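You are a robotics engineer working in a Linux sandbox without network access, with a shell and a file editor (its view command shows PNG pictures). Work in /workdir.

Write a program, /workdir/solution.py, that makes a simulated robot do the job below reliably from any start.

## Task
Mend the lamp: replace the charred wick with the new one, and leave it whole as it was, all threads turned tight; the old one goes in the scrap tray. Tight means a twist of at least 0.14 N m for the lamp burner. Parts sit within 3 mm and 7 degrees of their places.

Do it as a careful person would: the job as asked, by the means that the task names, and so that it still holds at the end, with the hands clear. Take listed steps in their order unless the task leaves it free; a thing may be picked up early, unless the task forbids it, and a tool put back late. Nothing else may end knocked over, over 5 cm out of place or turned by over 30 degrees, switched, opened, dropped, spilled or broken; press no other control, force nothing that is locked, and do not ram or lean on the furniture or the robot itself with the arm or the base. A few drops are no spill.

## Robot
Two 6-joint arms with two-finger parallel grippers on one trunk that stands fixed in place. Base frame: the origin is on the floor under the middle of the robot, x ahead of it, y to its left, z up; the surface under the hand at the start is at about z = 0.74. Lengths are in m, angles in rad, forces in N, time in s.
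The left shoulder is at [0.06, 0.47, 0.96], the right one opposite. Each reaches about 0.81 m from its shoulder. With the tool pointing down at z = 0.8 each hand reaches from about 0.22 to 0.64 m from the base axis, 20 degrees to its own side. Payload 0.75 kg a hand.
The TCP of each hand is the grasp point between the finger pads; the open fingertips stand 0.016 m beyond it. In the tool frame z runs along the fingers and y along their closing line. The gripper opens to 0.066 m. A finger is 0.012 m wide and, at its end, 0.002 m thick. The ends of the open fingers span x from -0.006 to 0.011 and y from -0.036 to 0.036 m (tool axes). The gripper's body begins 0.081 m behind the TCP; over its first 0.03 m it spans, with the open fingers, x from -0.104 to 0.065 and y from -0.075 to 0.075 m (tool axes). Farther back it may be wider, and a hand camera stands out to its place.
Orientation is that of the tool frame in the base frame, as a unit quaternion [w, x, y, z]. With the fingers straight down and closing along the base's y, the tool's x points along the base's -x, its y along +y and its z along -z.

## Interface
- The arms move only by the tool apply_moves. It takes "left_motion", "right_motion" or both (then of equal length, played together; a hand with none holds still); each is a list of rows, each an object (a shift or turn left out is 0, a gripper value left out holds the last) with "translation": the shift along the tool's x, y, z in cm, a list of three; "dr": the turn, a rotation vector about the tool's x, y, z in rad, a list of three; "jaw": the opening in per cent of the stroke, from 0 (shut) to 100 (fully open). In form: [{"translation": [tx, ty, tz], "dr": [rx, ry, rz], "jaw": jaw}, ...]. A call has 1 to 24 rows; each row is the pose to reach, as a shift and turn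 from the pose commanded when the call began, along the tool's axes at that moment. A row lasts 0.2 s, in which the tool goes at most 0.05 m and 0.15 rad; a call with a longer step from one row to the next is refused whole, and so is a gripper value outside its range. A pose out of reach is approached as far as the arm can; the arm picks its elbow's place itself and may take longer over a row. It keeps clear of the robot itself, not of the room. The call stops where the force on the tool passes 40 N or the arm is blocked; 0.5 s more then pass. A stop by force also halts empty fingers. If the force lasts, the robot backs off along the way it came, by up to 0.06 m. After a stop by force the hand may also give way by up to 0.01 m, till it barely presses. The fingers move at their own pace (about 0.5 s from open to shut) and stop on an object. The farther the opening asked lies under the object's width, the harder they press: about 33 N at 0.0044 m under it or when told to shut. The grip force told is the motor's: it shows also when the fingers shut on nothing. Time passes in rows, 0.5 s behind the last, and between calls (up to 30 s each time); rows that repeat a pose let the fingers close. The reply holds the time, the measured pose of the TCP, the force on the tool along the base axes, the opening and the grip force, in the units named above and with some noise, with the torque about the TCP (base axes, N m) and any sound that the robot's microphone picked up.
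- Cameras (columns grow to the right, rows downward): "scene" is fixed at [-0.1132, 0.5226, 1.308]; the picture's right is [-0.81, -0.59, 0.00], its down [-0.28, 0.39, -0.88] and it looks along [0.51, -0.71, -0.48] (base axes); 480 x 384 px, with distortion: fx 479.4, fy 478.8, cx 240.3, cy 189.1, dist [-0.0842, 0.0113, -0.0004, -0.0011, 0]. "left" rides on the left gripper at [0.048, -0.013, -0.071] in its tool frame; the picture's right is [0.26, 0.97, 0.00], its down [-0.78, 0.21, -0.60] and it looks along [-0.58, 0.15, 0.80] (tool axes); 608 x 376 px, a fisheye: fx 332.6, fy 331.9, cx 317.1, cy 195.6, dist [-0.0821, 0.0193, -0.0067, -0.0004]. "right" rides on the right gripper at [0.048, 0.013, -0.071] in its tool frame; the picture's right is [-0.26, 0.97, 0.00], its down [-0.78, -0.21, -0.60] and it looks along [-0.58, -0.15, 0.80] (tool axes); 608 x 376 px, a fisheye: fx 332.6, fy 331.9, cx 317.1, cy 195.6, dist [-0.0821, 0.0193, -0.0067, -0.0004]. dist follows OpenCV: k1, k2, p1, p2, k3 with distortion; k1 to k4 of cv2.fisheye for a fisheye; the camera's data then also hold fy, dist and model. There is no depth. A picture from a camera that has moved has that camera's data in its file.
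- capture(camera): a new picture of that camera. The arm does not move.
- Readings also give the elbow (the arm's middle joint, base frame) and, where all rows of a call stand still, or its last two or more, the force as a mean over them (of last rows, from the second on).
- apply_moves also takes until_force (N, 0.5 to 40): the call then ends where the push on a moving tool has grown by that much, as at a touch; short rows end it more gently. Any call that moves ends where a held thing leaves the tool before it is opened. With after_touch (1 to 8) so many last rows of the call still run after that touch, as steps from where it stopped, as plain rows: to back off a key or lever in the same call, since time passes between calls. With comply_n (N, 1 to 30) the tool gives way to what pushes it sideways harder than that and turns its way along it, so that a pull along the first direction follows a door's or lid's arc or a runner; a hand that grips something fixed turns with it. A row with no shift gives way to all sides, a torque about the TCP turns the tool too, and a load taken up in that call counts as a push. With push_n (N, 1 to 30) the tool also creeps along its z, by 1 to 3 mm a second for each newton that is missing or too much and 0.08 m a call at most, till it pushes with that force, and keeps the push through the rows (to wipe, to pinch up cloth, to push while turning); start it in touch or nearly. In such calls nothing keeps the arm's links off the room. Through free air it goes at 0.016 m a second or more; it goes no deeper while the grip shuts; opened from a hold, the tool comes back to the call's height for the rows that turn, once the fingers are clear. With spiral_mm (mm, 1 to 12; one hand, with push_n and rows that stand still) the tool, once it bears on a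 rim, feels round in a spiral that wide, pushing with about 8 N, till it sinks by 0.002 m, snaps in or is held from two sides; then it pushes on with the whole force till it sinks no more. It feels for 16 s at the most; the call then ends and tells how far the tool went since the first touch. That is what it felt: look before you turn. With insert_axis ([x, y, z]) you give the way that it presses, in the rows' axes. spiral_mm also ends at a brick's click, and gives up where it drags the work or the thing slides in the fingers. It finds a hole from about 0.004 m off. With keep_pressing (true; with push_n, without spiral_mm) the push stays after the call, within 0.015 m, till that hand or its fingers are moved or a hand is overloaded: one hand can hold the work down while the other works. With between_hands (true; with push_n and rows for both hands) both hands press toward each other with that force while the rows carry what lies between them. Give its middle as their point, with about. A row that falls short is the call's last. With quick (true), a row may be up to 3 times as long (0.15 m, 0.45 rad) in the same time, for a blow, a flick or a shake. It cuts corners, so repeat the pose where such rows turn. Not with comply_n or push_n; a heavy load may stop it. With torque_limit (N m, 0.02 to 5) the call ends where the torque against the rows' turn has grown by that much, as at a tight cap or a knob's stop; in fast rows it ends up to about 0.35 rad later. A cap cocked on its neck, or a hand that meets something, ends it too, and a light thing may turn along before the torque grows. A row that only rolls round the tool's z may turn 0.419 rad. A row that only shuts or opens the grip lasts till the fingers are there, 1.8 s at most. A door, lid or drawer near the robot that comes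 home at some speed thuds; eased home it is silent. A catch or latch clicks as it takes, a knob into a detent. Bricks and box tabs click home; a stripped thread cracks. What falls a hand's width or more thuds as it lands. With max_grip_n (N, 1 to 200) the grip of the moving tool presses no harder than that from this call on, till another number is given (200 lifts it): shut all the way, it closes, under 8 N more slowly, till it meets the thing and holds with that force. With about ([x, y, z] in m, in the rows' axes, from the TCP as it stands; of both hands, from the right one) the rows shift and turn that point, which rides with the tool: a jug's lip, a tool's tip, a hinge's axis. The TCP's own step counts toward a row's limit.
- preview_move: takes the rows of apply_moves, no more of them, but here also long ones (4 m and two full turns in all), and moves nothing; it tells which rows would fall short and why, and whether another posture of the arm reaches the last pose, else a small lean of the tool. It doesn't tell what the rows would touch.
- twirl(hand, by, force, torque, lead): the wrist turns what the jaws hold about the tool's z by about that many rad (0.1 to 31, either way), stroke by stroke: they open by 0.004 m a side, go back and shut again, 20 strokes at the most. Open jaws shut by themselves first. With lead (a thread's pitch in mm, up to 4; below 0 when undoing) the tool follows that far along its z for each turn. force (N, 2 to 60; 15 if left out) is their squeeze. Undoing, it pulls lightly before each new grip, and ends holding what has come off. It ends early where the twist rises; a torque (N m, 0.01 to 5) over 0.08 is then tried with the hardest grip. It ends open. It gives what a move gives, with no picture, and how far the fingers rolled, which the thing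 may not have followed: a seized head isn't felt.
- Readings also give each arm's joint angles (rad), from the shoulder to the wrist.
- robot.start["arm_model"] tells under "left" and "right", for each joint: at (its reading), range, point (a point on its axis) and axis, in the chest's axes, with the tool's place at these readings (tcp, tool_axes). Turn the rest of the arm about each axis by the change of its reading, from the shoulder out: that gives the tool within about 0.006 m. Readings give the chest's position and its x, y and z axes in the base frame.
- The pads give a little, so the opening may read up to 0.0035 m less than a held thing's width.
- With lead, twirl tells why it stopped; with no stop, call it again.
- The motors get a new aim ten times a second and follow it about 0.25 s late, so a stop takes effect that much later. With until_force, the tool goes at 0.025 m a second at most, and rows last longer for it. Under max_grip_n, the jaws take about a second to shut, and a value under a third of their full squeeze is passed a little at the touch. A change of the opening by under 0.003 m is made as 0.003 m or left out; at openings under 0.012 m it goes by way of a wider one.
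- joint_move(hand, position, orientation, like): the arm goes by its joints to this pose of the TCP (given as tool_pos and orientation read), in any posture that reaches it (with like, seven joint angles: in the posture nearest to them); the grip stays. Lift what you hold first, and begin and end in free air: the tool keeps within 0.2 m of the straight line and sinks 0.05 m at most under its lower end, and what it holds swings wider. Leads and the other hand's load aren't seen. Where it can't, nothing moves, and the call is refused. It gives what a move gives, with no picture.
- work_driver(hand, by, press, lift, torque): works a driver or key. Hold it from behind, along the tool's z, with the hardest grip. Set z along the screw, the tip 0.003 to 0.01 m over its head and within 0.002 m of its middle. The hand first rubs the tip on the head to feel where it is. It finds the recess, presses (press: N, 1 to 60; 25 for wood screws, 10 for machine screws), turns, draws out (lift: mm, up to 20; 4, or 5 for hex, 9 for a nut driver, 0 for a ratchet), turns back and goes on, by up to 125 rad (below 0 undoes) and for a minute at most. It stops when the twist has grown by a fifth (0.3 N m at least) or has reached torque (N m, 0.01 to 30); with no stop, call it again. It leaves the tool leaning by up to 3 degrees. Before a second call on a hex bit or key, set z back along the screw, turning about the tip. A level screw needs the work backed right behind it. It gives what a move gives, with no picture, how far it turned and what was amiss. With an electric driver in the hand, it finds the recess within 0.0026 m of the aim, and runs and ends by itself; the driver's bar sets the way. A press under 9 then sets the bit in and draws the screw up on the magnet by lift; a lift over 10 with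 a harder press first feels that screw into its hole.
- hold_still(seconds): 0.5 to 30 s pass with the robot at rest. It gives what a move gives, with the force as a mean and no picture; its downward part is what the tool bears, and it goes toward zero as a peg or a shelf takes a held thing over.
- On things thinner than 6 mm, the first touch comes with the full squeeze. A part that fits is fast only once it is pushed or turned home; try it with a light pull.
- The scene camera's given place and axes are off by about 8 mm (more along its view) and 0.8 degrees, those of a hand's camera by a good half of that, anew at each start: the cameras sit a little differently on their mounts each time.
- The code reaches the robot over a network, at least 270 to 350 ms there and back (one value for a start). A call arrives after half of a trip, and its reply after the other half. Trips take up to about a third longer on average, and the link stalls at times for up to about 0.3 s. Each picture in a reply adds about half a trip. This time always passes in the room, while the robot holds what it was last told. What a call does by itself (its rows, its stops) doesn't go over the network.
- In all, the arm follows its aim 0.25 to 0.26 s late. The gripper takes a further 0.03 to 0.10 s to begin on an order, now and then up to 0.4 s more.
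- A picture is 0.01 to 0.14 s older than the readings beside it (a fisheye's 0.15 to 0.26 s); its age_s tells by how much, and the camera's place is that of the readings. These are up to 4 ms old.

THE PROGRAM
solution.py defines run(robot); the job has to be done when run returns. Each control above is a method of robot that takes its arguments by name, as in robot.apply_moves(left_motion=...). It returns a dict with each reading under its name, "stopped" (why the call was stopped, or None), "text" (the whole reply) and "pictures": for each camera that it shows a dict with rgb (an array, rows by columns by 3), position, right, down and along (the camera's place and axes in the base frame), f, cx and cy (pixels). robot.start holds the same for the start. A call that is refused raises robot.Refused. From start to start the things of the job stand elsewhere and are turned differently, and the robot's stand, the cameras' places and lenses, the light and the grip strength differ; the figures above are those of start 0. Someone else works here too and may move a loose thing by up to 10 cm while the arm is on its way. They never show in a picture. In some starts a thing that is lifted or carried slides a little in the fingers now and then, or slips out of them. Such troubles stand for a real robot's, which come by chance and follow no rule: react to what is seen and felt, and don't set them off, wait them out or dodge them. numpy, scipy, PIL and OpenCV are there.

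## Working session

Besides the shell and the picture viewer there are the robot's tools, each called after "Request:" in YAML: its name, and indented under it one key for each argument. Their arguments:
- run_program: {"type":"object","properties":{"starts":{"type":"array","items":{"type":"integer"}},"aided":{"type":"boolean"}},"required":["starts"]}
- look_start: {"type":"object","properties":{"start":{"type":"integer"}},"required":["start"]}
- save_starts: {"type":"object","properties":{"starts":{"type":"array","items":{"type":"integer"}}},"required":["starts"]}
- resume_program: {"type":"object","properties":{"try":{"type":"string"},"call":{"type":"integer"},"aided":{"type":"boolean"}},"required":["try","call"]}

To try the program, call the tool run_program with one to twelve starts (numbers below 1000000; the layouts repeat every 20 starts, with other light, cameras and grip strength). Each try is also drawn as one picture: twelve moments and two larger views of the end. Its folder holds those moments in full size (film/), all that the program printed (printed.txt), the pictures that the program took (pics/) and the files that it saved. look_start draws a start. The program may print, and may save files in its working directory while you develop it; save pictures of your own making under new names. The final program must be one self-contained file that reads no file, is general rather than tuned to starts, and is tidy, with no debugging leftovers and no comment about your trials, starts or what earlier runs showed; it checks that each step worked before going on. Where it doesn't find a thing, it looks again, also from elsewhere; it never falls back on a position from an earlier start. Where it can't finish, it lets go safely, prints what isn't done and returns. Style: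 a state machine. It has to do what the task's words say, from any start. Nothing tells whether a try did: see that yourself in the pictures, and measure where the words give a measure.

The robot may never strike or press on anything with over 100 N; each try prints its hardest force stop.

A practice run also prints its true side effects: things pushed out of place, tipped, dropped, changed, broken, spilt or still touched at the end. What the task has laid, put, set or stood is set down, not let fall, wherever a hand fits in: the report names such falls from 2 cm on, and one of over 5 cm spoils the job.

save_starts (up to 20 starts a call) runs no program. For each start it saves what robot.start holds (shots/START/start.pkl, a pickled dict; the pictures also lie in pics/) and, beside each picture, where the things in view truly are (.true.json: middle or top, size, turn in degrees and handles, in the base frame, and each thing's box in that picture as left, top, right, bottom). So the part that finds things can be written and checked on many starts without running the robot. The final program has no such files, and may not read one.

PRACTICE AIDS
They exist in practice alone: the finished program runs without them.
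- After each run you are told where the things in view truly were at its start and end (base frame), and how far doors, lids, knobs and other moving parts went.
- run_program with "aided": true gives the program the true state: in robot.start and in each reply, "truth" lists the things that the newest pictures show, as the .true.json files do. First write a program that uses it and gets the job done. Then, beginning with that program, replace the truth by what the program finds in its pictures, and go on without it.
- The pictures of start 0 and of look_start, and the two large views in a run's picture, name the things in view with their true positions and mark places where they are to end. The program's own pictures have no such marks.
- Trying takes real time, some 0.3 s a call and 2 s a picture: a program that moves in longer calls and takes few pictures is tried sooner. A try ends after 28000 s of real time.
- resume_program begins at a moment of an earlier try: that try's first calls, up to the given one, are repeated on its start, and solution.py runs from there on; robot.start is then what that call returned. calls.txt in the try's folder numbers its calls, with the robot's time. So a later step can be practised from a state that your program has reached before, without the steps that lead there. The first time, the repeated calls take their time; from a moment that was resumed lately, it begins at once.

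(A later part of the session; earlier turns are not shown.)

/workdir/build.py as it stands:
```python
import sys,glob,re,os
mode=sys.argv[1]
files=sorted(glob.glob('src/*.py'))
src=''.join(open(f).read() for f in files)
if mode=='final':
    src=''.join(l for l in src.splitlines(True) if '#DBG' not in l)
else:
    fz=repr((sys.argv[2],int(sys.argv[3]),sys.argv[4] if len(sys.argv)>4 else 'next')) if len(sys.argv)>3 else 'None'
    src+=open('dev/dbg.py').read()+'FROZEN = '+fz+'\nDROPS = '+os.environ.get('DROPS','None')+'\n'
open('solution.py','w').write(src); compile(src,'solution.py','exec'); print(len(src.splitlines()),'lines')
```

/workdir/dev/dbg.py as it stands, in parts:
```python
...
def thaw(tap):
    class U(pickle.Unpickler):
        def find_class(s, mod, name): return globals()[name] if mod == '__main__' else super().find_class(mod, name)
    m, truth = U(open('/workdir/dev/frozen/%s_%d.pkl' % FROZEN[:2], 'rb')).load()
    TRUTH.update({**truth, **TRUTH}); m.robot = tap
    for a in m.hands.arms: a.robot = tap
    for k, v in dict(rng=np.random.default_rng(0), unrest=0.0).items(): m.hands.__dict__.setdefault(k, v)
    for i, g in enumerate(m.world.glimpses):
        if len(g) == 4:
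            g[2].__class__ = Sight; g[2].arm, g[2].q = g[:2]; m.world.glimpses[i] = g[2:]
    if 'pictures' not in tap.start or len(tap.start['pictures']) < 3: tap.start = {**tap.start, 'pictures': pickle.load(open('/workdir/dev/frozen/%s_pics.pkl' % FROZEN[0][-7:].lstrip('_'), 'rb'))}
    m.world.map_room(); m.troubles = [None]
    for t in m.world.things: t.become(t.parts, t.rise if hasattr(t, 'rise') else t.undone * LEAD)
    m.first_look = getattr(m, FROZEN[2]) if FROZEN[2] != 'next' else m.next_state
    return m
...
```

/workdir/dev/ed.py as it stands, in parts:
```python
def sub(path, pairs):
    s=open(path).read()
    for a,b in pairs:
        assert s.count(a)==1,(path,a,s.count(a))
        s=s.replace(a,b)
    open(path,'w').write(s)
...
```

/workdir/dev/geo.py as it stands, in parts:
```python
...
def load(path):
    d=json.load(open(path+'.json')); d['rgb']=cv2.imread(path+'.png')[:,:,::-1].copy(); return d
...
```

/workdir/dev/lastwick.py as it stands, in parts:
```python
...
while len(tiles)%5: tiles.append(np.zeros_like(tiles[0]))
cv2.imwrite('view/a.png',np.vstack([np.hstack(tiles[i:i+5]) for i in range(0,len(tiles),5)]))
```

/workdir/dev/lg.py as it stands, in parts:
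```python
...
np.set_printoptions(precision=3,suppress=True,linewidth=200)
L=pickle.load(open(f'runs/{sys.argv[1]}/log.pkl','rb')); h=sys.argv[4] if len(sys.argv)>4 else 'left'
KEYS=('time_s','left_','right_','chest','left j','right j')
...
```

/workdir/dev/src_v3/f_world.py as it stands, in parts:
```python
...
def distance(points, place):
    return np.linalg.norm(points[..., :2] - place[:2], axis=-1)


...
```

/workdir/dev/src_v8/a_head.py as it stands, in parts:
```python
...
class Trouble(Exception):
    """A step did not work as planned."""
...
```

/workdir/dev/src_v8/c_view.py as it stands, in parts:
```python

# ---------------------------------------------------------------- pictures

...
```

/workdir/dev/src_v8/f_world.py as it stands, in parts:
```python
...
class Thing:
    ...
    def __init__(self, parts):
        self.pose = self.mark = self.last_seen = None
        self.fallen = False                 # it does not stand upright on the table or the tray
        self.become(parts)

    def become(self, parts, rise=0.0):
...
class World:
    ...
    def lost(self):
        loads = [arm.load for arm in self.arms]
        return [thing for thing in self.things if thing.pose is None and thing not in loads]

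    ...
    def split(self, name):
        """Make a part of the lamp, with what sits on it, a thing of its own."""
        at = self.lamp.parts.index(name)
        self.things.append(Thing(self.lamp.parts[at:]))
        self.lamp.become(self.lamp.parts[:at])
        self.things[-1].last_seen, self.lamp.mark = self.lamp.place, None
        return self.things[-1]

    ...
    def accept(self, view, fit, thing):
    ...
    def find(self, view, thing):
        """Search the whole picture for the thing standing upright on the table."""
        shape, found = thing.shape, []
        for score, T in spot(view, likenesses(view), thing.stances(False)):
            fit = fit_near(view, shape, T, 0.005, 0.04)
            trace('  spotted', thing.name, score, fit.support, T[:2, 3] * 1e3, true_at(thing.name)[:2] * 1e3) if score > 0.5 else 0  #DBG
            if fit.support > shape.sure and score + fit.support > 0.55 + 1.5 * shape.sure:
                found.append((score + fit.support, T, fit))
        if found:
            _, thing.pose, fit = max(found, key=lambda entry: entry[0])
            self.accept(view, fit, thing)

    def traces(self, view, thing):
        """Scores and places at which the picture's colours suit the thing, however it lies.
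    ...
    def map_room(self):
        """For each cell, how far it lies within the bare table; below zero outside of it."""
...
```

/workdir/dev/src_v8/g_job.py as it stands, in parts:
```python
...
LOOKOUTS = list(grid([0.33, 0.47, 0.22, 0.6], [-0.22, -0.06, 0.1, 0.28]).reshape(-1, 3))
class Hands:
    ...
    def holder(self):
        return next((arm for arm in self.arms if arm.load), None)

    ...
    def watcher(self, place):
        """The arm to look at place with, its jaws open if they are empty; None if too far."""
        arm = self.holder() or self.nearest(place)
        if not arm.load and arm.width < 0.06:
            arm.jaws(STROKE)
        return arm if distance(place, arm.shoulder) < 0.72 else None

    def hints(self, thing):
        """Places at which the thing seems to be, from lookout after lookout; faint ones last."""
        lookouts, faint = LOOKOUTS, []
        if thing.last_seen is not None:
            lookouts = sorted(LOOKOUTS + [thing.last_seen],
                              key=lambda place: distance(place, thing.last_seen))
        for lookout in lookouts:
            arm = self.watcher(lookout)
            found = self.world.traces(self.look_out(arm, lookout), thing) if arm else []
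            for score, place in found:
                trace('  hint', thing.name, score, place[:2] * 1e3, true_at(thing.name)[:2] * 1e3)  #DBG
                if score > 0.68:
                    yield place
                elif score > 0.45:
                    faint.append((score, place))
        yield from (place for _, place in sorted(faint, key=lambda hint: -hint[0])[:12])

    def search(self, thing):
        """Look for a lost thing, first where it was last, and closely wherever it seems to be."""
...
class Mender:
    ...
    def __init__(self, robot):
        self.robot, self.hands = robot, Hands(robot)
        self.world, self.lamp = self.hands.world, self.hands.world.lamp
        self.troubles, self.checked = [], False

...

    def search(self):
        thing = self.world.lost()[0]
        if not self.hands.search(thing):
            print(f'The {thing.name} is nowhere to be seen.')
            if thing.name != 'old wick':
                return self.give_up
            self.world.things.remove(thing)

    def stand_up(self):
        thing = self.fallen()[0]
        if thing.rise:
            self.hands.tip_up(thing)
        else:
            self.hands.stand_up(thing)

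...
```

```bash
cd /workdir && python3 - <<'EOF'
exec(open('dev/ed.py').read())
sub('src/f_world.py',[
('''        """Search the whole picture for the thing standing upright on the table."""
''','''        """Search the whole picture for the thing standing upright on the table.

        Finds that agree add up, and one elsewhere has to outweigh them: it may be a mere likeness.
        """
'''),
('''            _, thing.pose, fit = max(found, key=lambda entry: entry[0])
            self.accept(view, fit, thing)

    def traces''','''            merit, T, fit = max(found, key=lambda entry: entry[0])
            if thing.pose is not None and distance(T[:3, 3], thing.place) < 0.04:
                merit += thing.merit
            if merit > thing.merit:
                thing.pose, thing.merit = T, merit
                self.accept(view, fit, thing)

    def traces'''),
('''        self.fallen = False                 # it does not stand upright on the table or the tray
''','''        self.fallen = False                 # it does not stand upright on the table or the tray
        self.merit = 0.0                    # how much speaks for the place where it was first found
'''),
])
sub('src/g_job.py',[
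('''        lookouts, faint = LOOKOUTS, []
''','''        lookouts, faint, most = LOOKOUTS, [], 4 if self.holder() else 20
'''),
('''        for lookout in lookouts:
            arm = self.watcher(lookout)''','''        for lookout in lookouts[:most]:
            arm = self.watcher(lookout)'''),
('key=lambda hint: -hint[0])[:12])','key=lambda hint: -hint[0])[:most])'),
('self.troubles, self.checked = [], False','self.troubles, self.missed, self.checked = [], [], False'),
('''    def search(self):
        thing = self.world.lost()[0]
        if not self.hands.search(thing):
            print(f'The {thing.name} is nowhere to be seen.')
            if thing.name != 'old wick':
                return self.give_up
            self.world.things.remove(thing)
''','''    def search(self):
        """Look for a lost thing; failing that, with empty hands; failing that, once more."""
        thing = self.world.lost()[0]
        if self.hands.search(thing):
            return None
        if self.hands.holder():
            return self.set_aside
        if thing not in self.missed:
            self.missed.append(thing)
            raise Trouble(f'the {thing.name} is nowhere to be seen')
        if thing.name != 'old wick':
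            return self.give_up
        self.world.things.remove(thing)
'''),
])
sub('dev/dbg.py',[("m.world.map_room(); m.troubles = [None]","m.world.map_room(); m.troubles = [None]; m.missed = []")])
EOF
python3 dev/freeze.py 039_start124 135 && python3 build.py dev 039_start124 135 scrap_old_wick
```

```text
scrap_old_wick: the tray is not where it was
[223.8, 135, 0] [(['foot'], False), (['new wick'], False), (['tray'], True), (['chimney', 'shade'], False), (['burner'], False), (['old wick'], True)] ['old wick', None]
2020 lines
```

Request:
resume_program:
  try: "039_start124"
  call: 135
  aided: true

```text
start 124: the program ran to its end; ended at 798 s after 328 calls; force stops 0; side effects: none; picture: runs/040_start124/film.png
truly, at the start (base frame, m): new wick middle [0.432, -0.034, 0.756], turned 172.0 degrees; lamp chimney middle [0.36, 0.12, 0.872], turned -90.0 degrees; lamp shade middle [0.36, 0.12, 0.88], turned -90.0 degrees; lamp burner middle [0.36, 0.12, 0.81], turned -90.0 degrees; lamp scrap top [0.325, -0.235, 0.744], turned -19.0 degrees; paraffin lamp foot middle [0.36, 0.12, 0.786], turned -90.0 degrees; scrap tray middle [0.325, -0.235, 0.751], turned -19.0 degrees; leaflet middle [0.595, 0.032, 0.873], turned -92.0 degrees; mould side middle [0.39, -0.368, 0.773], turned 180.0 degrees; mould side middle [0.39, -0.412, 0.773], turned 180.0 degrees
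truly, at the end (base frame, m): new wick middle [0.361, 0.12, 0.818], turned 175.0 degrees; lamp chimney middle [0.361, 0.121, 0.872], turned -88.0 degrees; lamp shade middle [0.36, 0.12, 0.88], turned -85.0 degrees; lamp burner middle [0.36, 0.12, 0.81], turned -178.0 degrees; charred wick middle [0.324, -0.235, 0.76], turned -110.0 degrees; lamp scrap top [0.325, -0.235, 0.744], turned -19.0 degrees; mould side middle [0.39, -0.412, 0.773], turned 180.0 degrees; mould side middle [0.39, -0.368, 0.773], turned 180.0 degrees; long divider middle [0.39, -0.459, 0.77], turned 0.0 degrees; scrap tray middle [0.325, -0.235, 0.751], turned -19.0 degrees; clamping frame middle [0.302, -0.63, 0.757], turned -90.0 degrees; mould base middle [0.47, -0.63, 0.748], turned -90.0 degrees; paraffin lamp foot middle [0.36, 0.12, 0.786], turned -90.0 degrees
Traceback (most recent call last):
  File "solution.py", line 1770, in run
    state = state() or self.next_state()
            ~~~~~^^
  File "solution.py", line 1868, in scrap_old_wick
    self.hands.scrap()
    ~~~~~~~~~~~~~~~~^^
  File "solution.py", line 1615, in scrap
    arm = self.fetch('old wick', tray.place + Tray.floor * UP)
                                 ^^^^^^^^^^
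  File "solution.py", line 940, in place
    return self.pose[:3, 3]
           ~~~~~~~~~^^^^^^^
TypeError: 'NoneType' object is not subscriptable

scrap_old_wick: 'NoneType' object is not subscriptable
The lamp is mended.
```

```bash
cd /workdir && grep -n "STATE\|TROUBLE\|put down\|seen . tray" runs/040_start124/trace.txt | cut -c1-150 | head -24; python3 build.py dev; cat dev/sum.sh
```

```text
1:135 224 STATE scrap_old_wick
2:135 224 TROUBLE 'NoneType' object is not subscriptable foot [360. 120. 740.] y-90.0 t0 foot [360. 120. 740.] t0 | old wick [452.  99. 851.] t0 | new
3:135 224 STATE recover
4:135 224 STATE search
23:157 284 STATE set_aside
24:157 284 put down old wick [0.44 0.21 0.74] yaw -0.4
30:167 299 STATE search
58:196 355   seen r tray 0.619 moved [-3.24  4.03] res [ 0.06 -0.45  0.36] [0.19 0.41] err [-3.24 -0.25] mark 9
59:196 355 STATE scrap_old_wick
69:213 386 put down old wick [0.37 0.   0.74] yaw -0.8
85:243 442   seen r tray 0.75 moved [ 3.24 -1.91] res [ 1.35 -0.45 -1.75] [-0.3   0.08] err [ 0.01 -2.17] mark 9
88:247 450   seen r tray 0.721 moved [-0.34 -0.28] res [ 0.11  0.07 -1.  ] [ 0.11 -0.36] err [-0.33 -2.45] mark 9
95:258 465   seen r tray 0.771 moved [1.   0.38] res [ 1.06 -0.47 -1.25] [-0.33  0.17] err [ 0.67 -2.07] mark 9
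96:258 465 STATE fit_new_wick
131:310 546 STATE fit_burner
160:344 595 STATE tighten_burner
211:419 722 STATE fit_chimney
236:456 781 STATE check
237:461 793   seen r tray 0.659 moved [0.15 0.55] res [ 0.16 -0.13 -0.73] [0.16 0.56] err [ 0.82 -1.52] mark 9
2020 lines
#!/bin/bash
# sum.sh RUNPREFIX : troubles, slides and end state of each run
for d in runs/$1*; do echo "== $d $(tail -1 $d/printed.txt)"; grep -E "TROUBLE|stopped|out of reach" $d/trace.txt | sed 's/ foot \[.*//' | cut -c1-130 | head -${2:-8}
python3 - $d <<'PY'
import re,sys
last=None
for l in open(sys.argv[1]+'/trace.txt'):
    if 'closed' in l: last=None
    m=re.search(r"in hand (.*?) ([0-9.]+) (\d+) \[(.*?)\] \[(.*?)\] moved \[(.*?)\]",l)
    if m:
        mv=[float(x) for x in m[6].split()]
        if last==m[1] and max(map(abs,mv))>2 or float(m[2])<0.26: print('   slide',l.split()[0],m[1],m[2],m[3],'['+' '.join(m[4].split())+']',m[5].split(),'moved',mv)
        last=m[1]
PY
done
```

Request:
run_program:
  starts: [124,121,133,135,128,129,130,131,132,134,136,137]
  aided: true

```text
start 124: the program ran to its end; ended at 614 s after 374 calls; force stops 0; side effects: none; picture: runs/041_start124/film.png
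truly, at the start (base frame, m): new wick middle [0.432, -0.034, 0.756], turned 172.0 degrees; lamp chimney middle [0.36, 0.12, 0.872], turned -90.0 degrees; lamp shade middle [0.36, 0.12, 0.88], turned -90.0 degrees; lamp burner middle [0.36, 0.12, 0.81], turned -90.0 degrees; lamp scrap top [0.325, -0.235, 0.744], turned -19.0 degrees; paraffin lamp foot middle [0.36, 0.12, 0.786], turned -90.0 degrees; scrap tray middle [0.325, -0.235, 0.751], turned -19.0 degrees; leaflet middle [0.595, 0.032, 0.873], turned -92.0 degrees; mould side middle [0.39, -0.368, 0.773], turned 180.0 degrees; mould side middle [0.39, -0.412, 0.773], turned 180.0 degrees
truly, at the end (base frame, m): new wick middle [0.36, 0.121, 0.818], turned 175.0 degrees; lamp chimney middle [0.361, 0.121, 0.872], turned -88.0 degrees; lamp shade middle [0.36, 0.121, 0.88], turned -88.0 degrees; lamp burner middle [0.36, 0.12, 0.81], turned -165.0 degrees; charred wick middle [0.324, -0.235, 0.76], turned -87.0 degrees; lamp scrap top [0.326, -0.234, 0.744], turned -19.0 degrees; mould side middle [0.39, -0.412, 0.773], turned 180.0 degrees; mould side middle [0.39, -0.368, 0.773], turned 180.0 degrees; long divider middle [0.39, -0.459, 0.77], turned 0.0 degrees; scrap tray middle [0.326, -0.234, 0.751], turned -19.0 degrees; clamping frame middle [0.302, -0.63, 0.757], turned -90.0 degrees; mould base middle [0.47, -0.63, 0.748], turned -90.0 degrees; paraffin lamp foot middle [0.36, 0.12, 0.786], turned -91.0 degrees
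The lamp is mended.

start 121: the program ran to its end; ended at 583 s after 351 calls; force stops 0; side effects: none; picture: runs/041_start121/film.png
truly, at the start (base frame, m): new wick middle [0.36, -0.101, 0.756], turned -155.0 degrees; lamp chimney middle [0.36, 0.07, 0.872], turned -90.0 degrees; lamp shade middle [0.36, 0.07, 0.88], turned -90.0 degrees; lamp burner middle [0.36, 0.07, 0.81], turned -90.0 degrees; charred wick middle [0.36, 0.07, 0.818], turned -90.0 degrees; lamp scrap top [0.46, -0.27, 0.744], turned -90.0 degrees; paraffin lamp foot middle [0.36, 0.07, 0.786], turned -90.0 degrees; scrap tray middle [0.46, -0.27, 0.751], turned -90.0 degrees; mould side middle [0.39, -0.418, 0.773], turned 180.0 degrees; leaflet middle [0.687, -0.076, 0.873], turned -91.0 degrees; mould side middle [0.39, -0.462, 0.773], turned 180.0 degrees
truly, at the end (base frame, m): new wick middle [0.361, 0.073, 0.818], turned -150.0 degrees; lamp chimney middle [0.361, 0.073, 0.872], turned -89.0 degrees; lamp shade middle [0.361, 0.073, 0.88], turned -89.0 degrees; lamp burner middle [0.361, 0.072, 0.81], turned -178.0 degrees; charred wick middle [0.46, -0.268, 0.76], turned -120.0 degrees; lamp scrap top [0.461, -0.269, 0.744], turned -90.0 degrees; mould side middle [0.39, -0.418, 0.773], turned 180.0 degrees; mould side middle [0.39, -0.462, 0.773], turned 180.0 degrees; long divider middle [0.39, -0.509, 0.77], turned 0.0 degrees; scrap tray middle [0.461, -0.269, 0.751], turned -90.0 degrees; clamping frame middle [0.302, -0.68, 0.757], turned -90.0 degrees; mould base middle [0.47, -0.68, 0.748], turned -90.0 degrees; paraffin lamp foot middle [0.361, 0.072, 0.786], turned -88.0 degrees
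The lamp is mended.

start 133: the program ran to its end; ended at 774 s after 479 calls; force stops 0; side effects: none; picture: runs/041_start133/film.png
truly, at the start (base frame, m): new wick middle [0.42, -0.095, 0.756], turned 151.0 degrees; lamp chimney middle [0.46, 0.07, 0.872], turned -90.0 degrees; lamp shade middle [0.46, 0.07, 0.88], turned -90.0 degrees; lamp burner middle [0.46, 0.07, 0.81], turned -90.0 degrees; charred wick middle [0.46, 0.07, 0.818], turned -90.0 degrees; lamp scrap top [0.34, -0.274, 0.744], turned 91.0 degrees; paraffin lamp foot middle [0.46, 0.07, 0.786], turned -90.0 degrees; scrap tray middle [0.34, -0.274, 0.751], turned 91.0 degrees; mould side middle [0.49, -0.418, 0.773], turned 180.0 degrees
truly, at the end (base frame, m): new wick middle [0.462, 0.074, 0.818], turned 169.0 degrees; lamp chimney middle [0.461, 0.074, 0.872], turned -88.0 degrees; lamp shade middle [0.461, 0.074, 0.88], turned -88.0 degrees; lamp burner middle [0.462, 0.074, 0.81], turned -161.0 degrees; charred wick middle [0.341, -0.273, 0.76], turned -111.0 degrees; lamp scrap top [0.34, -0.274, 0.744], turned 91.0 degrees; mould side middle [0.49, -0.418, 0.773], turned 180.0 degrees; mould side middle [0.49, -0.462, 0.773], turned 180.0 degrees; scrap tray middle [0.34, -0.274, 0.751], turned 91.0 degrees; long divider middle [0.49, -0.509, 0.77], turned 0.0 degrees; clamping frame middle [0.402, -0.68, 0.757], turned -90.0 degrees; paraffin lamp foot middle [0.462, 0.074, 0.786], turned -86.0 degrees
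The lamp is mended.

start 135: the program ran to its end; ended at 802 s after 505 calls; force stops 0; side effects: none; picture: runs/041_start135/film.png
truly, at the start (base frame, m): new wick middle [0.563, -0.164, 0.756], turned -4.0 degrees; lamp chimney middle [0.51, 0.12, 0.872], turned -90.0 degrees; lamp shade middle [0.51, 0.12, 0.88], turned -90.0 degrees; lamp burner middle [0.51, 0.12, 0.81], turned -90.0 degrees; lamp scrap top [0.432, -0.111, 0.744], turned 171.0 degrees; scrap tray middle [0.432, -0.111, 0.751], turned 171.0 degrees; paraffin lamp foot middle [0.51, 0.12, 0.786], turned -90.0 degrees; mould side middle [0.54, -0.368, 0.773], turned 180.0 degrees; mould side middle [0.54, -0.412, 0.773], turned 180.0 degrees
truly, at the end (base frame, m): lamp chimney middle [0.511, 0.121, 0.872], turned -91.0 degrees; lamp shade middle [0.511, 0.121, 0.88], turned -91.0 degrees; lamp burner middle [0.511, 0.12, 0.81], turned -165.0 degrees; charred wick middle [0.433, -0.111, 0.76], turned -108.0 degrees; lamp scrap top [0.433, -0.11, 0.744], turned 171.0 degrees; mould side middle [0.54, -0.412, 0.773], turned 180.0 degrees; mould side middle [0.54, -0.368, 0.773], turned 180.0 degrees; long divider middle [0.54, -0.459, 0.77], turned 0.0 degrees; clamping frame middle [0.452, -0.63, 0.757], turned -90.0 degrees; scrap tray middle [0.433, -0.11, 0.751], turned 171.0 degrees; paraffin lamp foot middle [0.511, 0.12, 0.786], turned -92.0 degrees
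The lamp is mended.

start 128: the program ran to its end; ended at 681 s after 394 calls; force stops 0; side effects: none; picture: runs/041_start128/film.png
truly, at the start (base frame, m): new wick middle [0.338, -0.182, 0.756], turned 62.0 degrees; lamp chimney middle [0.46, 0.17, 0.872], turned -90.0 degrees; lamp shade middle [0.46, 0.17, 0.88], turned -90.0 degrees; lamp burner middle [0.46, 0.17, 0.81], turned -90.0 degrees; charred wick middle [0.46, 0.17, 0.818], turned -90.0 degrees; lamp scrap top [0.488, -0.045, 0.744], turned 68.0 degrees; scrap tray middle [0.488, -0.045, 0.751], turned 68.0 degrees; paraffin lamp foot middle [0.46, 0.17, 0.786], turned -90.0 degrees; mould side middle [0.49, -0.318, 0.773], turned 180.0 degrees; mould side middle [0.49, -0.362, 0.773], turned 180.0 degrees; long divider middle [0.49, -0.409, 0.77], turned 0.0 degrees
truly, at the end (base frame, m): new wick middle [0.461, 0.17, 0.818], turned 97.0 degrees; lamp chimney middle [0.461, 0.17, 0.872], turned -90.0 degrees; lamp shade middle [0.46, 0.17, 0.88], turned -90.0 degrees; lamp burner middle [0.46, 0.17, 0.81], turned -168.0 degrees; charred wick middle [0.491, -0.046, 0.76], turned -101.0 degrees; lamp scrap top [0.488, -0.045, 0.744], turned 68.0 degrees; mould side middle [0.49, -0.362, 0.773], turned 180.0 degrees; long divider middle [0.49, -0.409, 0.77], turned 0.0 degrees; mould side middle [0.49, -0.318, 0.773], turned 180.0 degrees; clamping frame middle [0.402, -0.58, 0.757], turned -90.0 degrees; paraffin lamp foot middle [0.46, 0.17, 0.786], turned -90.0 degrees; mould base middle [0.57, -0.58, 0.748], turned -90.0 degrees
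The lamp is mended.

start 129: the program ran to its end; ended at 692 s after 421 calls; force stops 0; side effects: none; picture: runs/041_start129/film.png
truly, at the start (base frame, m): new wick middle [0.49, -0.086, 0.756], turned -133.0 degrees; lamp chimney middle [0.41, 0.17, 0.872], turned -90.0 degrees; lamp shade middle [0.41, 0.17, 0.88], turned -90.0 degrees; lamp burner middle [0.41, 0.17, 0.81], turned -90.0 degrees; lamp scrap top [0.342, -0.155, 0.744], turned 13.0 degrees; scrap tray middle [0.342, -0.155, 0.751], turned 13.0 degrees; paraffin lamp foot middle [0.41, 0.17, 0.786], turned -90.0 degrees; leaflet middle [0.658, 0.07, 0.873], turned -97.0 degrees; mould side middle [0.44, -0.319, 0.773], turned 180.0 degrees; mould side middle [0.44, -0.363, 0.773], turned 180.0 degrees
truly, at the end (base frame, m): lamp chimney middle [0.41, 0.17, 0.872], turned -87.0 degrees; lamp shade middle [0.41, 0.171, 0.88], turned -87.0 degrees; lamp burner middle [0.41, 0.17, 0.81], turned -168.0 degrees; charred wick middle [0.343, -0.154, 0.76], turned -99.0 degrees; lamp scrap top [0.342, -0.155, 0.744], turned 13.0 degrees; mould side middle [0.44, -0.363, 0.773], turned 180.0 degrees; long divider middle [0.44, -0.409, 0.77], turned 0.0 degrees; mould side middle [0.44, -0.319, 0.773], turned 180.0 degrees; clamping frame middle [0.352, -0.58, 0.757], turned -90.0 degrees; paraffin lamp foot middle [0.41, 0.17, 0.786], turned -91.0 degrees; mould base middle [0.52, -0.58, 0.748], turned -90.0 degrees; scrap tray middle [0.342, -0.155, 0.751], turned 13.0 degrees; mould end middle [0.379, -0.757, 0.769], turned -90.0 degrees
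The lamp is mended.

start 130: the program ran to its end; ended at 724 s after 450 calls; force stops 0; side effects: none; picture: runs/041_start130/film.png
truly, at the start (base frame, m): new wick middle [0.334, -0.157, 0.756], turned 79.0 degrees; lamp chimney middle [0.46, 0.17, 0.872], turned -90.0 degrees; lamp shade middle [0.46, 0.17, 0.88], turned -90.0 degrees; lamp burner middle [0.46, 0.17, 0.81], turned -90.0 degrees; charred wick middle [0.46, 0.17, 0.818], turned -90.0 degrees; lamp scrap top [0.415, 0.024, 0.744], turned 83.0 degrees; scrap tray middle [0.415, 0.024, 0.751], turned 83.0 degrees; paraffin lamp foot middle [0.46, 0.17, 0.786], turned -90.0 degrees; mould side middle [0.49, -0.319, 0.773], turned 180.0 degrees; mould side middle [0.49, -0.363, 0.773], turned 180.0 degrees
truly, at the end (base frame, m): new wick middle [0.46, 0.171, 0.818], turned 43.0 degrees; lamp chimney middle [0.46, 0.171, 0.872], turned -89.0 degrees; lamp shade middle [0.46, 0.171, 0.88], turned -89.0 degrees; lamp burner middle [0.46, 0.17, 0.81], turned 176.0 degrees; charred wick middle [0.416, 0.023, 0.76], turned -104.0 degrees; lamp scrap top [0.415, 0.024, 0.744], turned 83.0 degrees; mould side middle [0.49, -0.363, 0.773], turned 180.0 degrees; long divider middle [0.49, -0.409, 0.77], turned 0.0 degrees; mould side middle [0.49, -0.319, 0.773], turned 180.0 degrees; clamping frame middle [0.402, -0.58, 0.757], turned -90.0 degrees; paraffin lamp foot middle [0.46, 0.17, 0.786], turned -90.0 degrees; mould base middle [0.57, -0.58, 0.748], turned -90.0 degrees
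The lamp is mended.

start 131: the program ran to its end; ended at 645 s after 404 calls; force stops 0; side effects: none; picture: runs/041_start131/film.png
truly, at the start (base frame, m): new wick middle [0.343, -0.04, 0.756], turned -31.0 degrees; lamp chimney middle [0.41, 0.22, 0.872], turned -90.0 degrees; lamp shade middle [0.41, 0.22, 0.88], turned -90.0 degrees; lamp burner middle [0.41, 0.22, 0.81], turned -90.0 degrees; lamp scrap top [0.444, -0.001, 0.744], turned -28.0 degrees; scrap tray middle [0.444, -0.001, 0.751], turned -28.0 degrees; paraffin lamp foot middle [0.41, 0.22, 0.786], turned -90.0 degrees; mould side middle [0.44, -0.269, 0.773], turned 180.0 degrees; mould side middle [0.44, -0.313, 0.773], turned 180.0 degrees; leaflet middle [0.731, 0.03, 0.873], turned -90.0 degrees; long divider middle [0.44, -0.359, 0.77], turned 0.0 degrees
truly, at the end (base frame, m): new wick middle [0.411, 0.22, 0.818], turned -4.0 degrees; lamp chimney middle [0.411, 0.221, 0.872], turned -90.0 degrees; lamp shade middle [0.411, 0.22, 0.88], turned -90.0 degrees; lamp burner middle [0.411, 0.22, 0.81], turned 178.0 degrees; charred wick middle [0.442, 0.002, 0.76], turned -100.0 degrees; lamp scrap top [0.444, -0.001, 0.744], turned -28.0 degrees; long divider middle [0.44, -0.359, 0.77], turned 0.0 degrees; mould side middle [0.44, -0.313, 0.773], turned 180.0 degrees; mould side middle [0.44, -0.269, 0.773], turned 180.0 degrees; clamping frame middle [0.352, -0.53, 0.757], turned -90.0 degrees; paraffin lamp foot middle [0.411, 0.22, 0.786], turned -90.0 degrees; mould base middle [0.52, -0.53, 0.748], turned -90.0 degrees; mould end middle [0.379, -0.707, 0.769], turned -90.0 degrees; mould end middle [0.501, -0.707, 0.769], turned -90.0 degrees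; short divider middle [0.379, -0.753, 0.769], turned -90.0 degrees
The lamp is mended.

start 132: the program ran to its end; ended at 790 s after 474 calls; force stops 0; side effects: none; picture: runs/041_start132/film.png
truly, at the start (base frame, m): new wick middle [0.302, -0.077, 0.756], turned 27.0 degrees; lamp chimney middle [0.41, 0.12, 0.872], turned -90.0 degrees; lamp shade middle [0.41, 0.12, 0.88], turned -90.0 degrees; lamp burner middle [0.41, 0.12, 0.81], turned -90.0 degrees; lamp scrap top [0.472, -0.077, 0.744], turned -58.0 degrees; scrap tray middle [0.472, -0.077, 0.751], turned -58.0 degrees; paraffin lamp foot middle [0.41, 0.12, 0.786], turned -90.0 degrees; leaflet middle [0.664, -0.11, 0.873], turned -93.0 degrees; mould side middle [0.44, -0.368, 0.773], turned 180.0 degrees; mould side middle [0.44, -0.412, 0.773], turned 180.0 degrees
truly, at the end (base frame, m): new wick middle [0.41, 0.121, 0.818], turned 59.0 degrees; lamp chimney middle [0.41, 0.121, 0.872], turned -88.0 degrees; lamp shade middle [0.41, 0.121, 0.88], turned -88.0 degrees; lamp burner middle [0.41, 0.12, 0.81], turned 175.0 degrees; charred wick middle [0.474, -0.075, 0.76], turned -126.0 degrees; lamp scrap top [0.473, -0.077, 0.744], turned -58.0 degrees; mould side middle [0.44, -0.412, 0.773], turned 180.0 degrees; mould side middle [0.44, -0.368, 0.773], turned 180.0 degrees; long divider middle [0.44, -0.459, 0.77], turned 0.0 degrees; clamping frame middle [0.352, -0.63, 0.757], turned -90.0 degrees; paraffin lamp foot middle [0.41, 0.12, 0.786], turned -90.0 degrees; mould base middle [0.52, -0.63, 0.748], turned -90.0 degrees
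The lamp is mended.

start 134: the program ran to its end; ended at 654 s after 409 calls; force stops 0; side effects: none; picture: runs/041_start134/film.png
truly, at the start (base frame, m): new wick middle [0.47, 0.028, 0.756], turned 115.0 degrees; lamp chimney middle [0.36, 0.17, 0.872], turned -90.0 degrees; lamp shade middle [0.36, 0.17, 0.88], turned -90.0 degrees; lamp burner middle [0.36, 0.17, 0.81], turned -90.0 degrees; lamp scrap top [0.293, -0.009, 0.744], turned -57.0 degrees; scrap tray middle [0.293, -0.009, 0.751], turned -57.0 degrees; paraffin lamp foot middle [0.36, 0.17, 0.786], turned -90.0 degrees; mould side middle [0.39, -0.319, 0.773], turned 180.0 degrees; leaflet middle [0.685, 0.049, 0.873], turned -80.0 degrees; mould side middle [0.39, -0.363, 0.773], turned 180.0 degrees
truly, at the end (base frame, m): new wick middle [0.36, 0.171, 0.818], turned 116.0 degrees; lamp chimney middle [0.36, 0.171, 0.872], turned -89.0 degrees; lamp shade middle [0.361, 0.171, 0.88], turned -89.0 degrees; lamp burner middle [0.36, 0.17, 0.81], turned 179.0 degrees; charred wick middle [0.294, -0.008, 0.76], turned -110.0 degrees; lamp scrap top [0.293, -0.009, 0.744], turned -57.0 degrees; mould side middle [0.39, -0.363, 0.773], turned 180.0 degrees; long divider middle [0.39, -0.409, 0.77], turned 0.0 degrees; mould side middle [0.39, -0.319, 0.773], turned 180.0 degrees; clamping frame middle [0.302, -0.58, 0.757], turned -90.0 degrees; paraffin lamp foot middle [0.36, 0.17, 0.786], turned -90.0 degrees; mould base middle [0.47, -0.58, 0.748], turned -90.0 degrees; mould end middle [0.329, -0.757, 0.769], turned -90.0 degrees
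The lamp is mended.

start 136: the program ran to its end; ended at 1428 s after 660 calls; force stops 0; side effects: lamp shade on the floor; lamp chimney broken; picture: runs/041_start136/film.png
truly, at the start (base frame, m): new wick middle [0.369, -0.185, 0.756], turned -35.0 degrees; lamp chimney middle [0.36, 0.07, 0.872], turned -90.0 degrees; lamp shade middle [0.36, 0.07, 0.88], turned -90.0 degrees; lamp burner middle [0.36, 0.07, 0.81], turned -90.0 degrees; charred wick middle [0.36, 0.07, 0.818], turned -90.0 degrees; lamp scrap top [0.331, -0.078, 0.744], turned 72.0 degrees; paraffin lamp foot middle [0.36, 0.07, 0.786], turned -90.0 degrees; scrap tray middle [0.331, -0.078, 0.751], turned 72.0 degrees; leaflet middle [0.623, 0.038, 0.873], turned -99.0 degrees
truly, at the end (base frame, m): new wick middle [0.361, 0.07, 0.818], turned -19.0 degrees; lamp chimney middle [11.317, -1.14, -59.953], turned 86.0 degrees; lamp shade middle [0.648, 0.794, 0.03], turned -31.0 degrees; lamp burner middle [0.361, 0.07, 0.81], turned -17.0 degrees; charred wick middle [0.333, -0.08, 0.76], turned -96.0 degrees; lamp scrap top [0.331, -0.078, 0.744], turned 72.0 degrees; mould side middle [0.39, -0.419, 0.773], turned 180.0 degrees; mould side middle [0.39, -0.463, 0.773], turned 180.0 degrees; long divider middle [0.39, -0.509, 0.77], turned 0.0 degrees; clamping frame middle [0.302, -0.68, 0.757], turned -90.0 degrees; mould base middle [0.47, -0.68, 0.748], turned -90.0 degrees; paraffin lamp foot middle [0.361, 0.07, 0.786], turned -90.0 degrees; scrap tray middle [0.331, -0.078, 0.751], turned 72.0 degrees
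set_aside: stopped in row 9 (left hand): the held thing left the tool; the commanded pose is now the measured one
fit_chimney: the chimney is not where it was
search: the chimney is nowhere to be seen
Not done: chimney and shade are not on.

start 137: the program ran to its end; ended at 1164 s after 423 calls; force stops 0; side effects: none; picture: runs/041_start137/film.png
truly, at the start (base frame, m): new wick middle [0.239, 0.038, 0.756], turned 151.0 degrees; lamp chimney middle [0.36, 0.07, 0.872], turned -90.0 degrees; lamp shade middle [0.36, 0.07, 0.88], turned -90.0 degrees; lamp burner middle [0.36, 0.07, 0.81], turned -90.0 degrees; lamp scrap top [0.386, -0.121, 0.744], turned -48.0 degrees; scrap tray middle [0.386, -0.121, 0.751], turned -48.0 degrees; paraffin lamp foot middle [0.36, 0.07, 0.786], turned -90.0 degrees; leaflet middle [0.62, -0.185, 0.873], turned -87.0 degrees; mould side middle [0.39, -0.418, 0.773], turned 180.0 degrees; mould side middle [0.39, -0.462, 0.773], turned 180.0 degrees
truly, at the end (base frame, m): new wick middle [0.239, 0.038, 0.756], turned 151.0 degrees; lamp chimney middle [0.491, 0.158, 0.803], turned -73.0 degrees; lamp shade middle [0.491, 0.158, 0.811], turned -73.0 degrees; lamp burner middle [0.363, 0.045, 0.814], turned -158.0 degrees; charred wick middle [0.363, 0.045, 0.818], turned -64.0 degrees; lamp scrap top [0.386, -0.121, 0.744], turned -48.0 degrees; mould side middle [0.39, -0.418, 0.773], turned 180.0 degrees; mould side middle [0.39, -0.462, 0.773], turned 180.0 degrees; long divider middle [0.39, -0.509, 0.77], turned 0.0 degrees; leaflet middle [0.62, -0.185, 0.873], turned -87.0 degrees; scrap tray middle [0.386, -0.121, 0.751], turned -48.0 degrees; clamping frame middle [0.302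, -0.68, 0.757], turned -90.0 degrees; mould base middle [0.47, -0.68, 0.748], turned -90.0 degrees
take_off_burner: stopped in row 4 (left hand): the held thing left the tool; the commanded pose is now the measured one
take_off_burner: the burner is not to be seen in the fingers
search: the burner is nowhere to be seen
Not done: the old wick is not seen in the tray; the new wick is not in; the burner is not screwed on tight; chimney and shade are not on.
```

```bash
cd /workdir && grep -n "STATE\|TROUBLE\|put down\|stopped\|pick\|closed\|lifted\|in hand\|on lamp" runs/041_start136/trace.txt | cut -c1-330 | head -48
```

```text
1:0 0 STATE first_look
20:0 0 STATE survey
48:14 38 STATE move_chimney
50:18 46 pick chimney left pitch, yaw [0. 0.] of [ 0.  -1.6]
54:25 57 closed chimney 0.032 [-0.03 -0.46 -0.42] [-0.03  0.3  -0.3 ] lift -0.2 foot [360.  70. 740.] y-90.0 t0 | old [0. 0. 0.] t0 | bur [0. 0. 0.] t0 y-90.0 | chi [0. 0. 0.] t0 | sha [0. 0. 0.] t0
55:27 60 lifted chimney foot [360.  70. 740.] y-90.0 t0 | old [0. 0. 0.] t0 | bur [0. 0. 0.] t0 y-90.0 | chi [-1.  1. 21.] t1 | sha [-1.  0. 21.] t1
56:28 60   in hand chimney 0.421 1 [ -0.33   0.59 115.87] [ 0.33 -0.33] moved [0.51 0.4  0.17] w 0.032
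57:28 60 put down chimney [0.45 0.21 0.74] yaw 0.0
58:30 65   in hand chimney 0.416 1 [ -0.25   0.55 115.76] [ 0.27 -0.31] moved [ 0.08 -0.04 -0.11] w 0.032
63:38 74 STATE take_off_burner
74:57 101 closed burner 0.05 [-0.05 -0.46 -0.54] [ 0.31  0.18 -0.72] lift -0.5 foot [360.  70. 740.] y-90.0 t0 | old [0. 0. 0.] t0 | bur [0. 0. 0.] t0 y-90.0
82:73 128 closed burner 0.05 [ 1.2  -0.6   0.14] [ 1.37 -0.05 -0.45] lift 1.4 foot [360.  70. 740.] y-89.0 t0 | old [0. 0. 0.] t0 | bur [0. 0. 2.] t0 y-172.0
89:87 152 closed burner 0.05 [ 0.36 -0.43 -0.05] [ 1.81 -0.02 -0.61] lift -0.5 foot [360.  70. 740.] y-89.0 t0 | old [0. 0. 0.] t0 | bur [0. 0. 3.] t0 y113.0
95:99 174 closed burner 0.05 [ 0.62 -0.34 -1.25] [ 2.31 -0.48 -0.98] lift -0.2 foot [360.  70. 740.] y-89.0 t0 | old [0. 0. 0.] t0 | bur [1. 0. 4.] t0 y37.0
96:102 178   in hand burner 0.342 1 [-1.77  0.03 27.04] [0.45 0.07] moved [-1.69  0.99  0.2 ] w 0.05
98:103 181 lifted burner foot [360.  70. 740.] y-89.0 t0 | old [1. 0. 0.] t0 | bur [ 2. -1. 36.] t0 y179.0
99:104 181   in hand burner 0.372 1 [-1.88  0.05 27.12] [0.57 0.07] moved [-0.11  0.03  0.07] w 0.05
100:104 181 STATE set_aside
101:104 181 put down burner [0.28 0.2  0.74] yaw 0.0
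102:105 185   stopped: stopped in row 9 (left hand): the held thing left the tool; the commanded pose is now the measured one
103:105 185 TROUBLE stopped in row 9 (left hand): the held thing left the tool; the commanded pose is now the measured one foot [360.  70. 740.] y-89.0 t0 | old [1. 0. 0.] t0 | bur [ 2. -2. 37.] t0 y179.0 foot [360.  70. 740.] t0 | old wick [361.  70. 802.] t0 | new wick [ 369. -185.  740.] t0 | burner [362.  68. 831.] t0 | chim
104:105 185 STATE recover
105:108 189 STATE search
123:118 212 STATE stand_up
125:123 234 pick burner left pitch, yaw [0.75 0.8 ] of [-0.75 -1.6 ]
129:130 245 closed burner 0.051 [ 0.48 -4.46  1.51] [ 1.13 -6.05  1.87] lift -0.1 foot [360.  70. 740.] y-89.0 t0 | old [1. 0. 0.] t0
130:131 247 lifted burner foot [360.  70. 740.] y-89.0 t0 | old [1. 0. 0.] t0
131:132 247   in hand burner 0.455 10 [-10.44  -0.22  -6.4 ] [39.25  0.98] moved [ 0.31 -6.24 -1.42] w 0.051
132:132 247 put down burner [0.28 0.18 0.74] yaw 1.2
133:135 257   in hand burner 0.448 1 [-10.38  -0.24  -6.45] [39.42  0.85] moved [ 0.06 -0.01 -0.05] w 0.051
137:142 266 STATE search
176:152 292 STATE scrap_old_wick
178:156 312 pick old wick left pitch, yaw [0.14 0.  ] of [ 0.14 -1.6 ]
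187:173 336 closed old wick 0.02 [ 0.8   0.57 -0.96] [ 0.26  0.79 -0.9 ] lift -0.1 foot [360.  70. 740.] y-89.0 t0 | old [1. 1. 0.] t0
188:175 338   in hand old wick 0.431 1 [ 2.25  0.01 24.75] [-8.02 -0.05] moved [ 0.33  0.66 -0.25] w 0.02
190:176 340 lifted old wick foot [360.  70. 740.] y-89.0 t0 | old [ 0.  2. 36.] t1
191:177 340   in hand old wick 0.453 1 [ 2.25  0.04 24.75] [-8.   -0.07] moved [ 0.    0.03 -0.  ] w 0.02
192:181 349   in hand old wick 0.556 1 [ 2.21  0.07 24.81] [-7.99 -0.1 ] moved [-0.04  0.03  0.06] w 0.02
195:185 356   in hand old wick 0.533 1 [ 2.21  0.07 24.8 ] [-7.99 -0.11] moved [-0.   -0.   -0.01] w 0.02
205:197 372 STATE fit_new_wick
207:203 388 pick new wick right pitch, yaw [0.28 0.  ] of [ 0.28 -1.6 ]
217:219 410 closed new wick 0.02 [-0.31  0.19 -0.02] [-1.48  0.94 -0.38] lift 0.5 foot [360.  70. 740.] y-89.0 t0
218:220 412 lifted new wick foot [360.  70. 740.] y-89.0 t0
219:221 412   in hand new wick 0.426 1 [ 4.34 -0.09 25.9 ] [-16.03  -0.08] moved [-0.08  1.76  0.85] w 0.02
220:225 421   in hand new wick 0.365 1 [ 4.53 -0.04 25.74] [-16.25  -0.08] moved [ 0.19  0.04 -0.16] w 0.02
227:237 438   in hand new wick 0.35 1 [ 4.49 -0.02 25.8 ] [-16.22  -0.12] moved [-0.04  0.02  0.06] w 0.02
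234:246 450   in hand new wick 0.359 1 [ 4.5  -0.02 25.79] [-16.26  -0.12] moved [ 0.02 -0.   -0.01] w 0.02
247:257 463 STATE fit_burner
```

View /workdir/runs/041_start136/film.png

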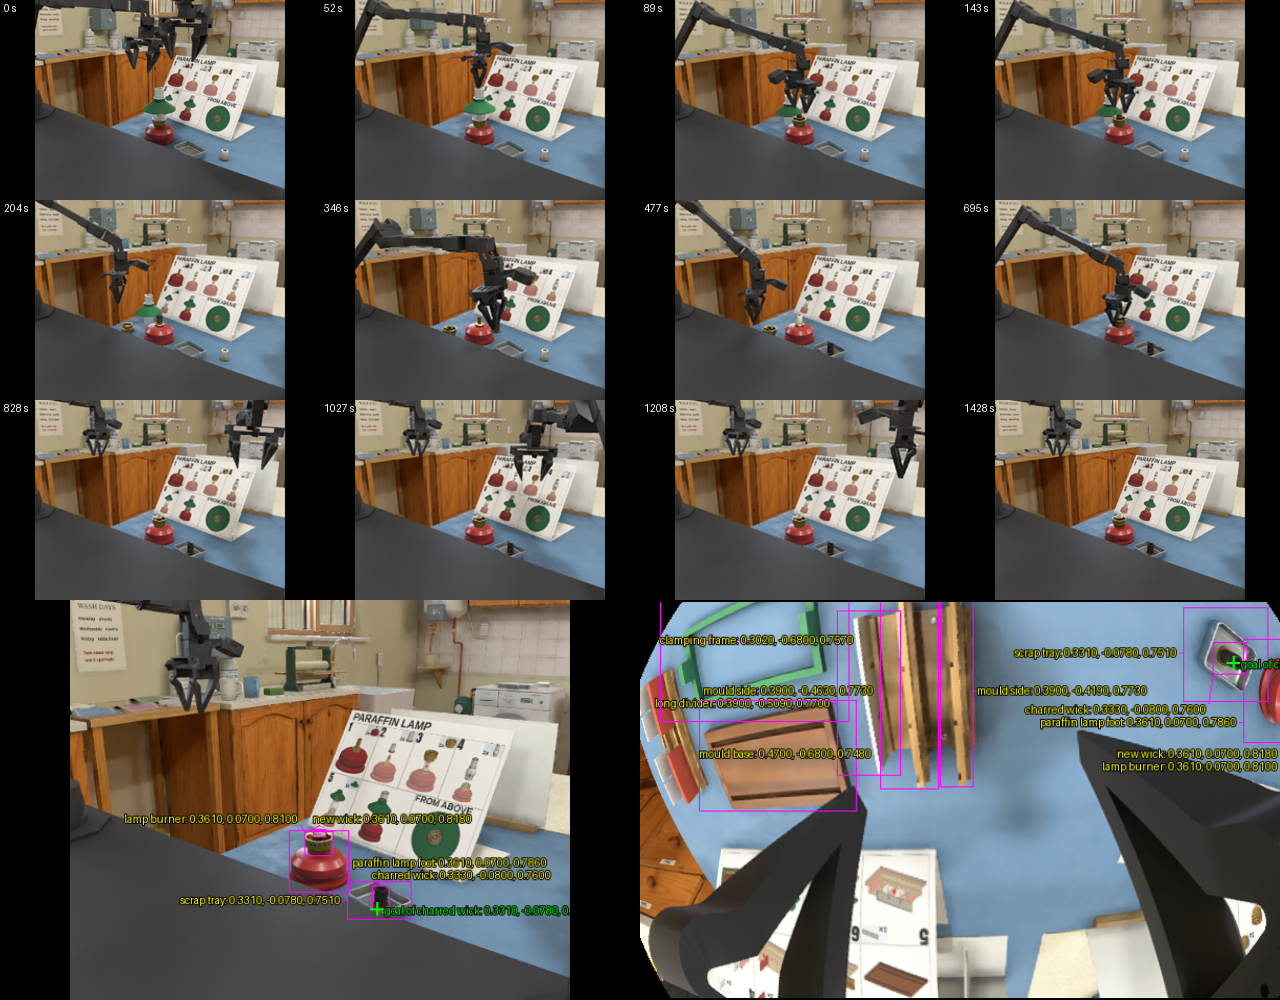

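```bash
cd /workdir && sed -n 103,176p runs/041_start136/trace.txt | grep -v "settle\|stance burner 1\|stance burner 9" | cut -c1-420; cat > dev/pv2.py <<'EOF'
# pv2.py RUN CALL... : montage of the pictures captured at these calls of a traced run (a-b for a range)
import sys,pickle,cv2,numpy as np
L=pickle.load(open(f'runs/{sys.argv[1]}/log.pkl','rb'))
calls=[]
for a in sys.argv[2:]:
    lo,hi=(a.split('-')*2)[:2]; calls+=[i for i in range(int(lo),int(hi)+1) if L[i][0]=='capture']
ims=[]
for i in calls:
    im=np.ascontiguousarray(np.asarray(L[i][2]['pictures'][L[i][1]['camera']]['rgb'])[:,:,::-1]); im=cv2.resize(im,(456,282))
    cv2.putText(im,f"{i} {L[i][1]['camera']}",(5,22),0,0.7,(0,255,255),2); ims.append(im)
n=3 if len(ims)>4 else 2
ims+=[np.zeros_like(ims[0])]*(-len(ims)%n)
cv2.imwrite('view/a.png',np.vstack([np.hstack(ims[i:i+n]) for i in range(0,len(ims),n)]))
EOF
python3 dev/pv2.py 041_start136 104-152
```

```text
105 185 TROUBLE stopped in row 9 (left hand): the held thing left the tool; the commanded pose is now the measured one foot [360.  70. 740.] y-89.0 t0 | old [1. 0. 0.] t0 | bur [ 2. -2. 37.] t0 y179.0 foot [360.  70. 740.] t0 | old wick [361.  70. 802.] t0 | new wick [ 369. -185.  740.] t0 | burner [362.  68. 831.] t0 | chimney [456. 200. 740.] t0 | shade [455. 200. 790.] t0 | tray [331. -78. 740.] t0
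105 185 STATE recover
108 189 STATE search
112 195   hint burner 0.938 [322.92 210.42] [362.  68.]
118 212   stance burner 0 0.921 0.221 0.175 [318.75 210.42] [362.  68.]
118 212   stance burner 67 0.921 0.149 0.178 [318.75 210.42] [362.  68.]
118 212   stance burner 67 0.921 0.162 0.159 [318.75 210.42] [362.  68.]
118 212   stance burner 67 0.921 0.174 0.162 [318.75 210.42] [362.  68.]
118 212   stance burner 0 0.648 0.255 0.172 [331.25 193.75] [362.  68.]
118 212   seen l burner 0.424 moved [ 6.46 -1.69] res [0. 0. 0.] [-0.38 -0.27] err [-36.89 140.65] mark None
118 212 STATE stand_up
122 232   seen l burner 0.373 moved [0.69 1.82] res [0. 0. 0.] [-0.24 -0.1 ] err [-36.17 142.52] mark None
123 234 pick burner left pitch, yaw [0.75 0.8 ] of [-0.75 -1.6 ]
127 240   seen l burner 0.317 moved [0.6  1.09] res [0. 0. 0.] [ 0.08 -0.09] err [-35.47 143.61] mark None
127 240   hover miss [-0.35 -0.21 -0.08] [-0.14  0.36 -0.23]
130 245 closed burner 0.051 [ 0.48 -4.46  1.51] [ 1.13 -6.05  1.87] lift -0.1 foot [360.  70. 740.] y-89.0 t0 | old [1. 0. 0.] t0
131 247 lifted burner foot [360.  70. 740.] y-89.0 t0 | old [1. 0. 0.] t0
132 247   in hand burner 0.455 10 [-10.44  -0.22  -6.4 ] [39.25  0.98] moved [ 0.31 -6.24 -1.42] w 0.051
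132 247 put down burner [0.28 0.18 0.74] yaw 1.2
135 257   in hand burner 0.448 1 [-10.38  -0.24  -6.45] [39.42  0.85] moved [ 0.06 -0.01 -0.05] w 0.051
137 260   lower 5.0 height 1.756 off [ 1.67 -4.04 -0.12] lift 1.3 foot [360.  70. 740.] y-89.0 t0 | old [1. 0. 0.] t0
138 261   lower 3.0 height -0.097 off [ 1.51 -3.77  1.02] lift 5.6 foot [360.  70. 740.] y-89.0 t0 | old [1. 0. 0.] t0
139 262   lower 3.0 height -0.746 off [ 1.83 -4.17  3.28] lift 9.5 foot [360.  70. 740.] y-89.0 t0 | old [1. 0. 0.] t0
142 266 STATE search
146 274   hint burner 0.935 [306.25 185.42] [316. 179.]
152 292   stance burner 0 0.945 0.407 0.406 [306.25 185.42] [316. 179.]
152 292   stance burner 67 0.945 0.226 0.18 [306.25 185.42] [316. 179.]
152 292   stance burner 67 0.945 0.185 0.163 [306.25 185.42] [316. 179.]
152 292   stance burner 67 0.945 0.212 0.166 [306.25 185.42] [316. 179.]
152 292   stance burner 67 0.945 0.195 0.18 [306.25 185.42] [316. 179.]
152 292   stance burner 67 0.945 0.219 0.156 [306.25 185.42] [316. 179.]
152 292   stance burner 67 0.945 0.188 0.164 [306.25 185.42] [316. 179.]
152 292   stance burner 67 0.945 0.189 0.177 [306.25 185.42] [316. 179.]
152 292   stance burner 67 0.945 0.19 0.148 [306.25 185.42] [316. 179.]
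152 292   stance burner 0 0.613 0.168 0.401 [289.58 202.08] [316. 179.]
152 292   stance burner 67 0.613 0.167 0.176 [289.58 202.08] [316. 179.]
152 292   stance burner 0 0.566 0.128 0.329 [318.75 202.08] [316. 179.]
152 292   stance burner 67 0.566 0.185 0.187 [318.75 202.08] [316. 179.]
152 292   stance burner 67 0.566 0.181 0.164 [318.75 202.08] [316. 179.]
152 292   stance burner 67 0.566 0.159 0.188 [318.75 202.08] [316. 179.]
152 292   stance burner 67 0.566 0.211 0.139 [318.75 202.08] [316. 179.]
152 292   seen l burner 0.406 moved [ 2.29 -3.93] res [ 0.37 -0.18  0.21] [-0.72  0.7 ] err [-7.46  2.48] mark 5
152 292 STATE scrap_old_wick
```

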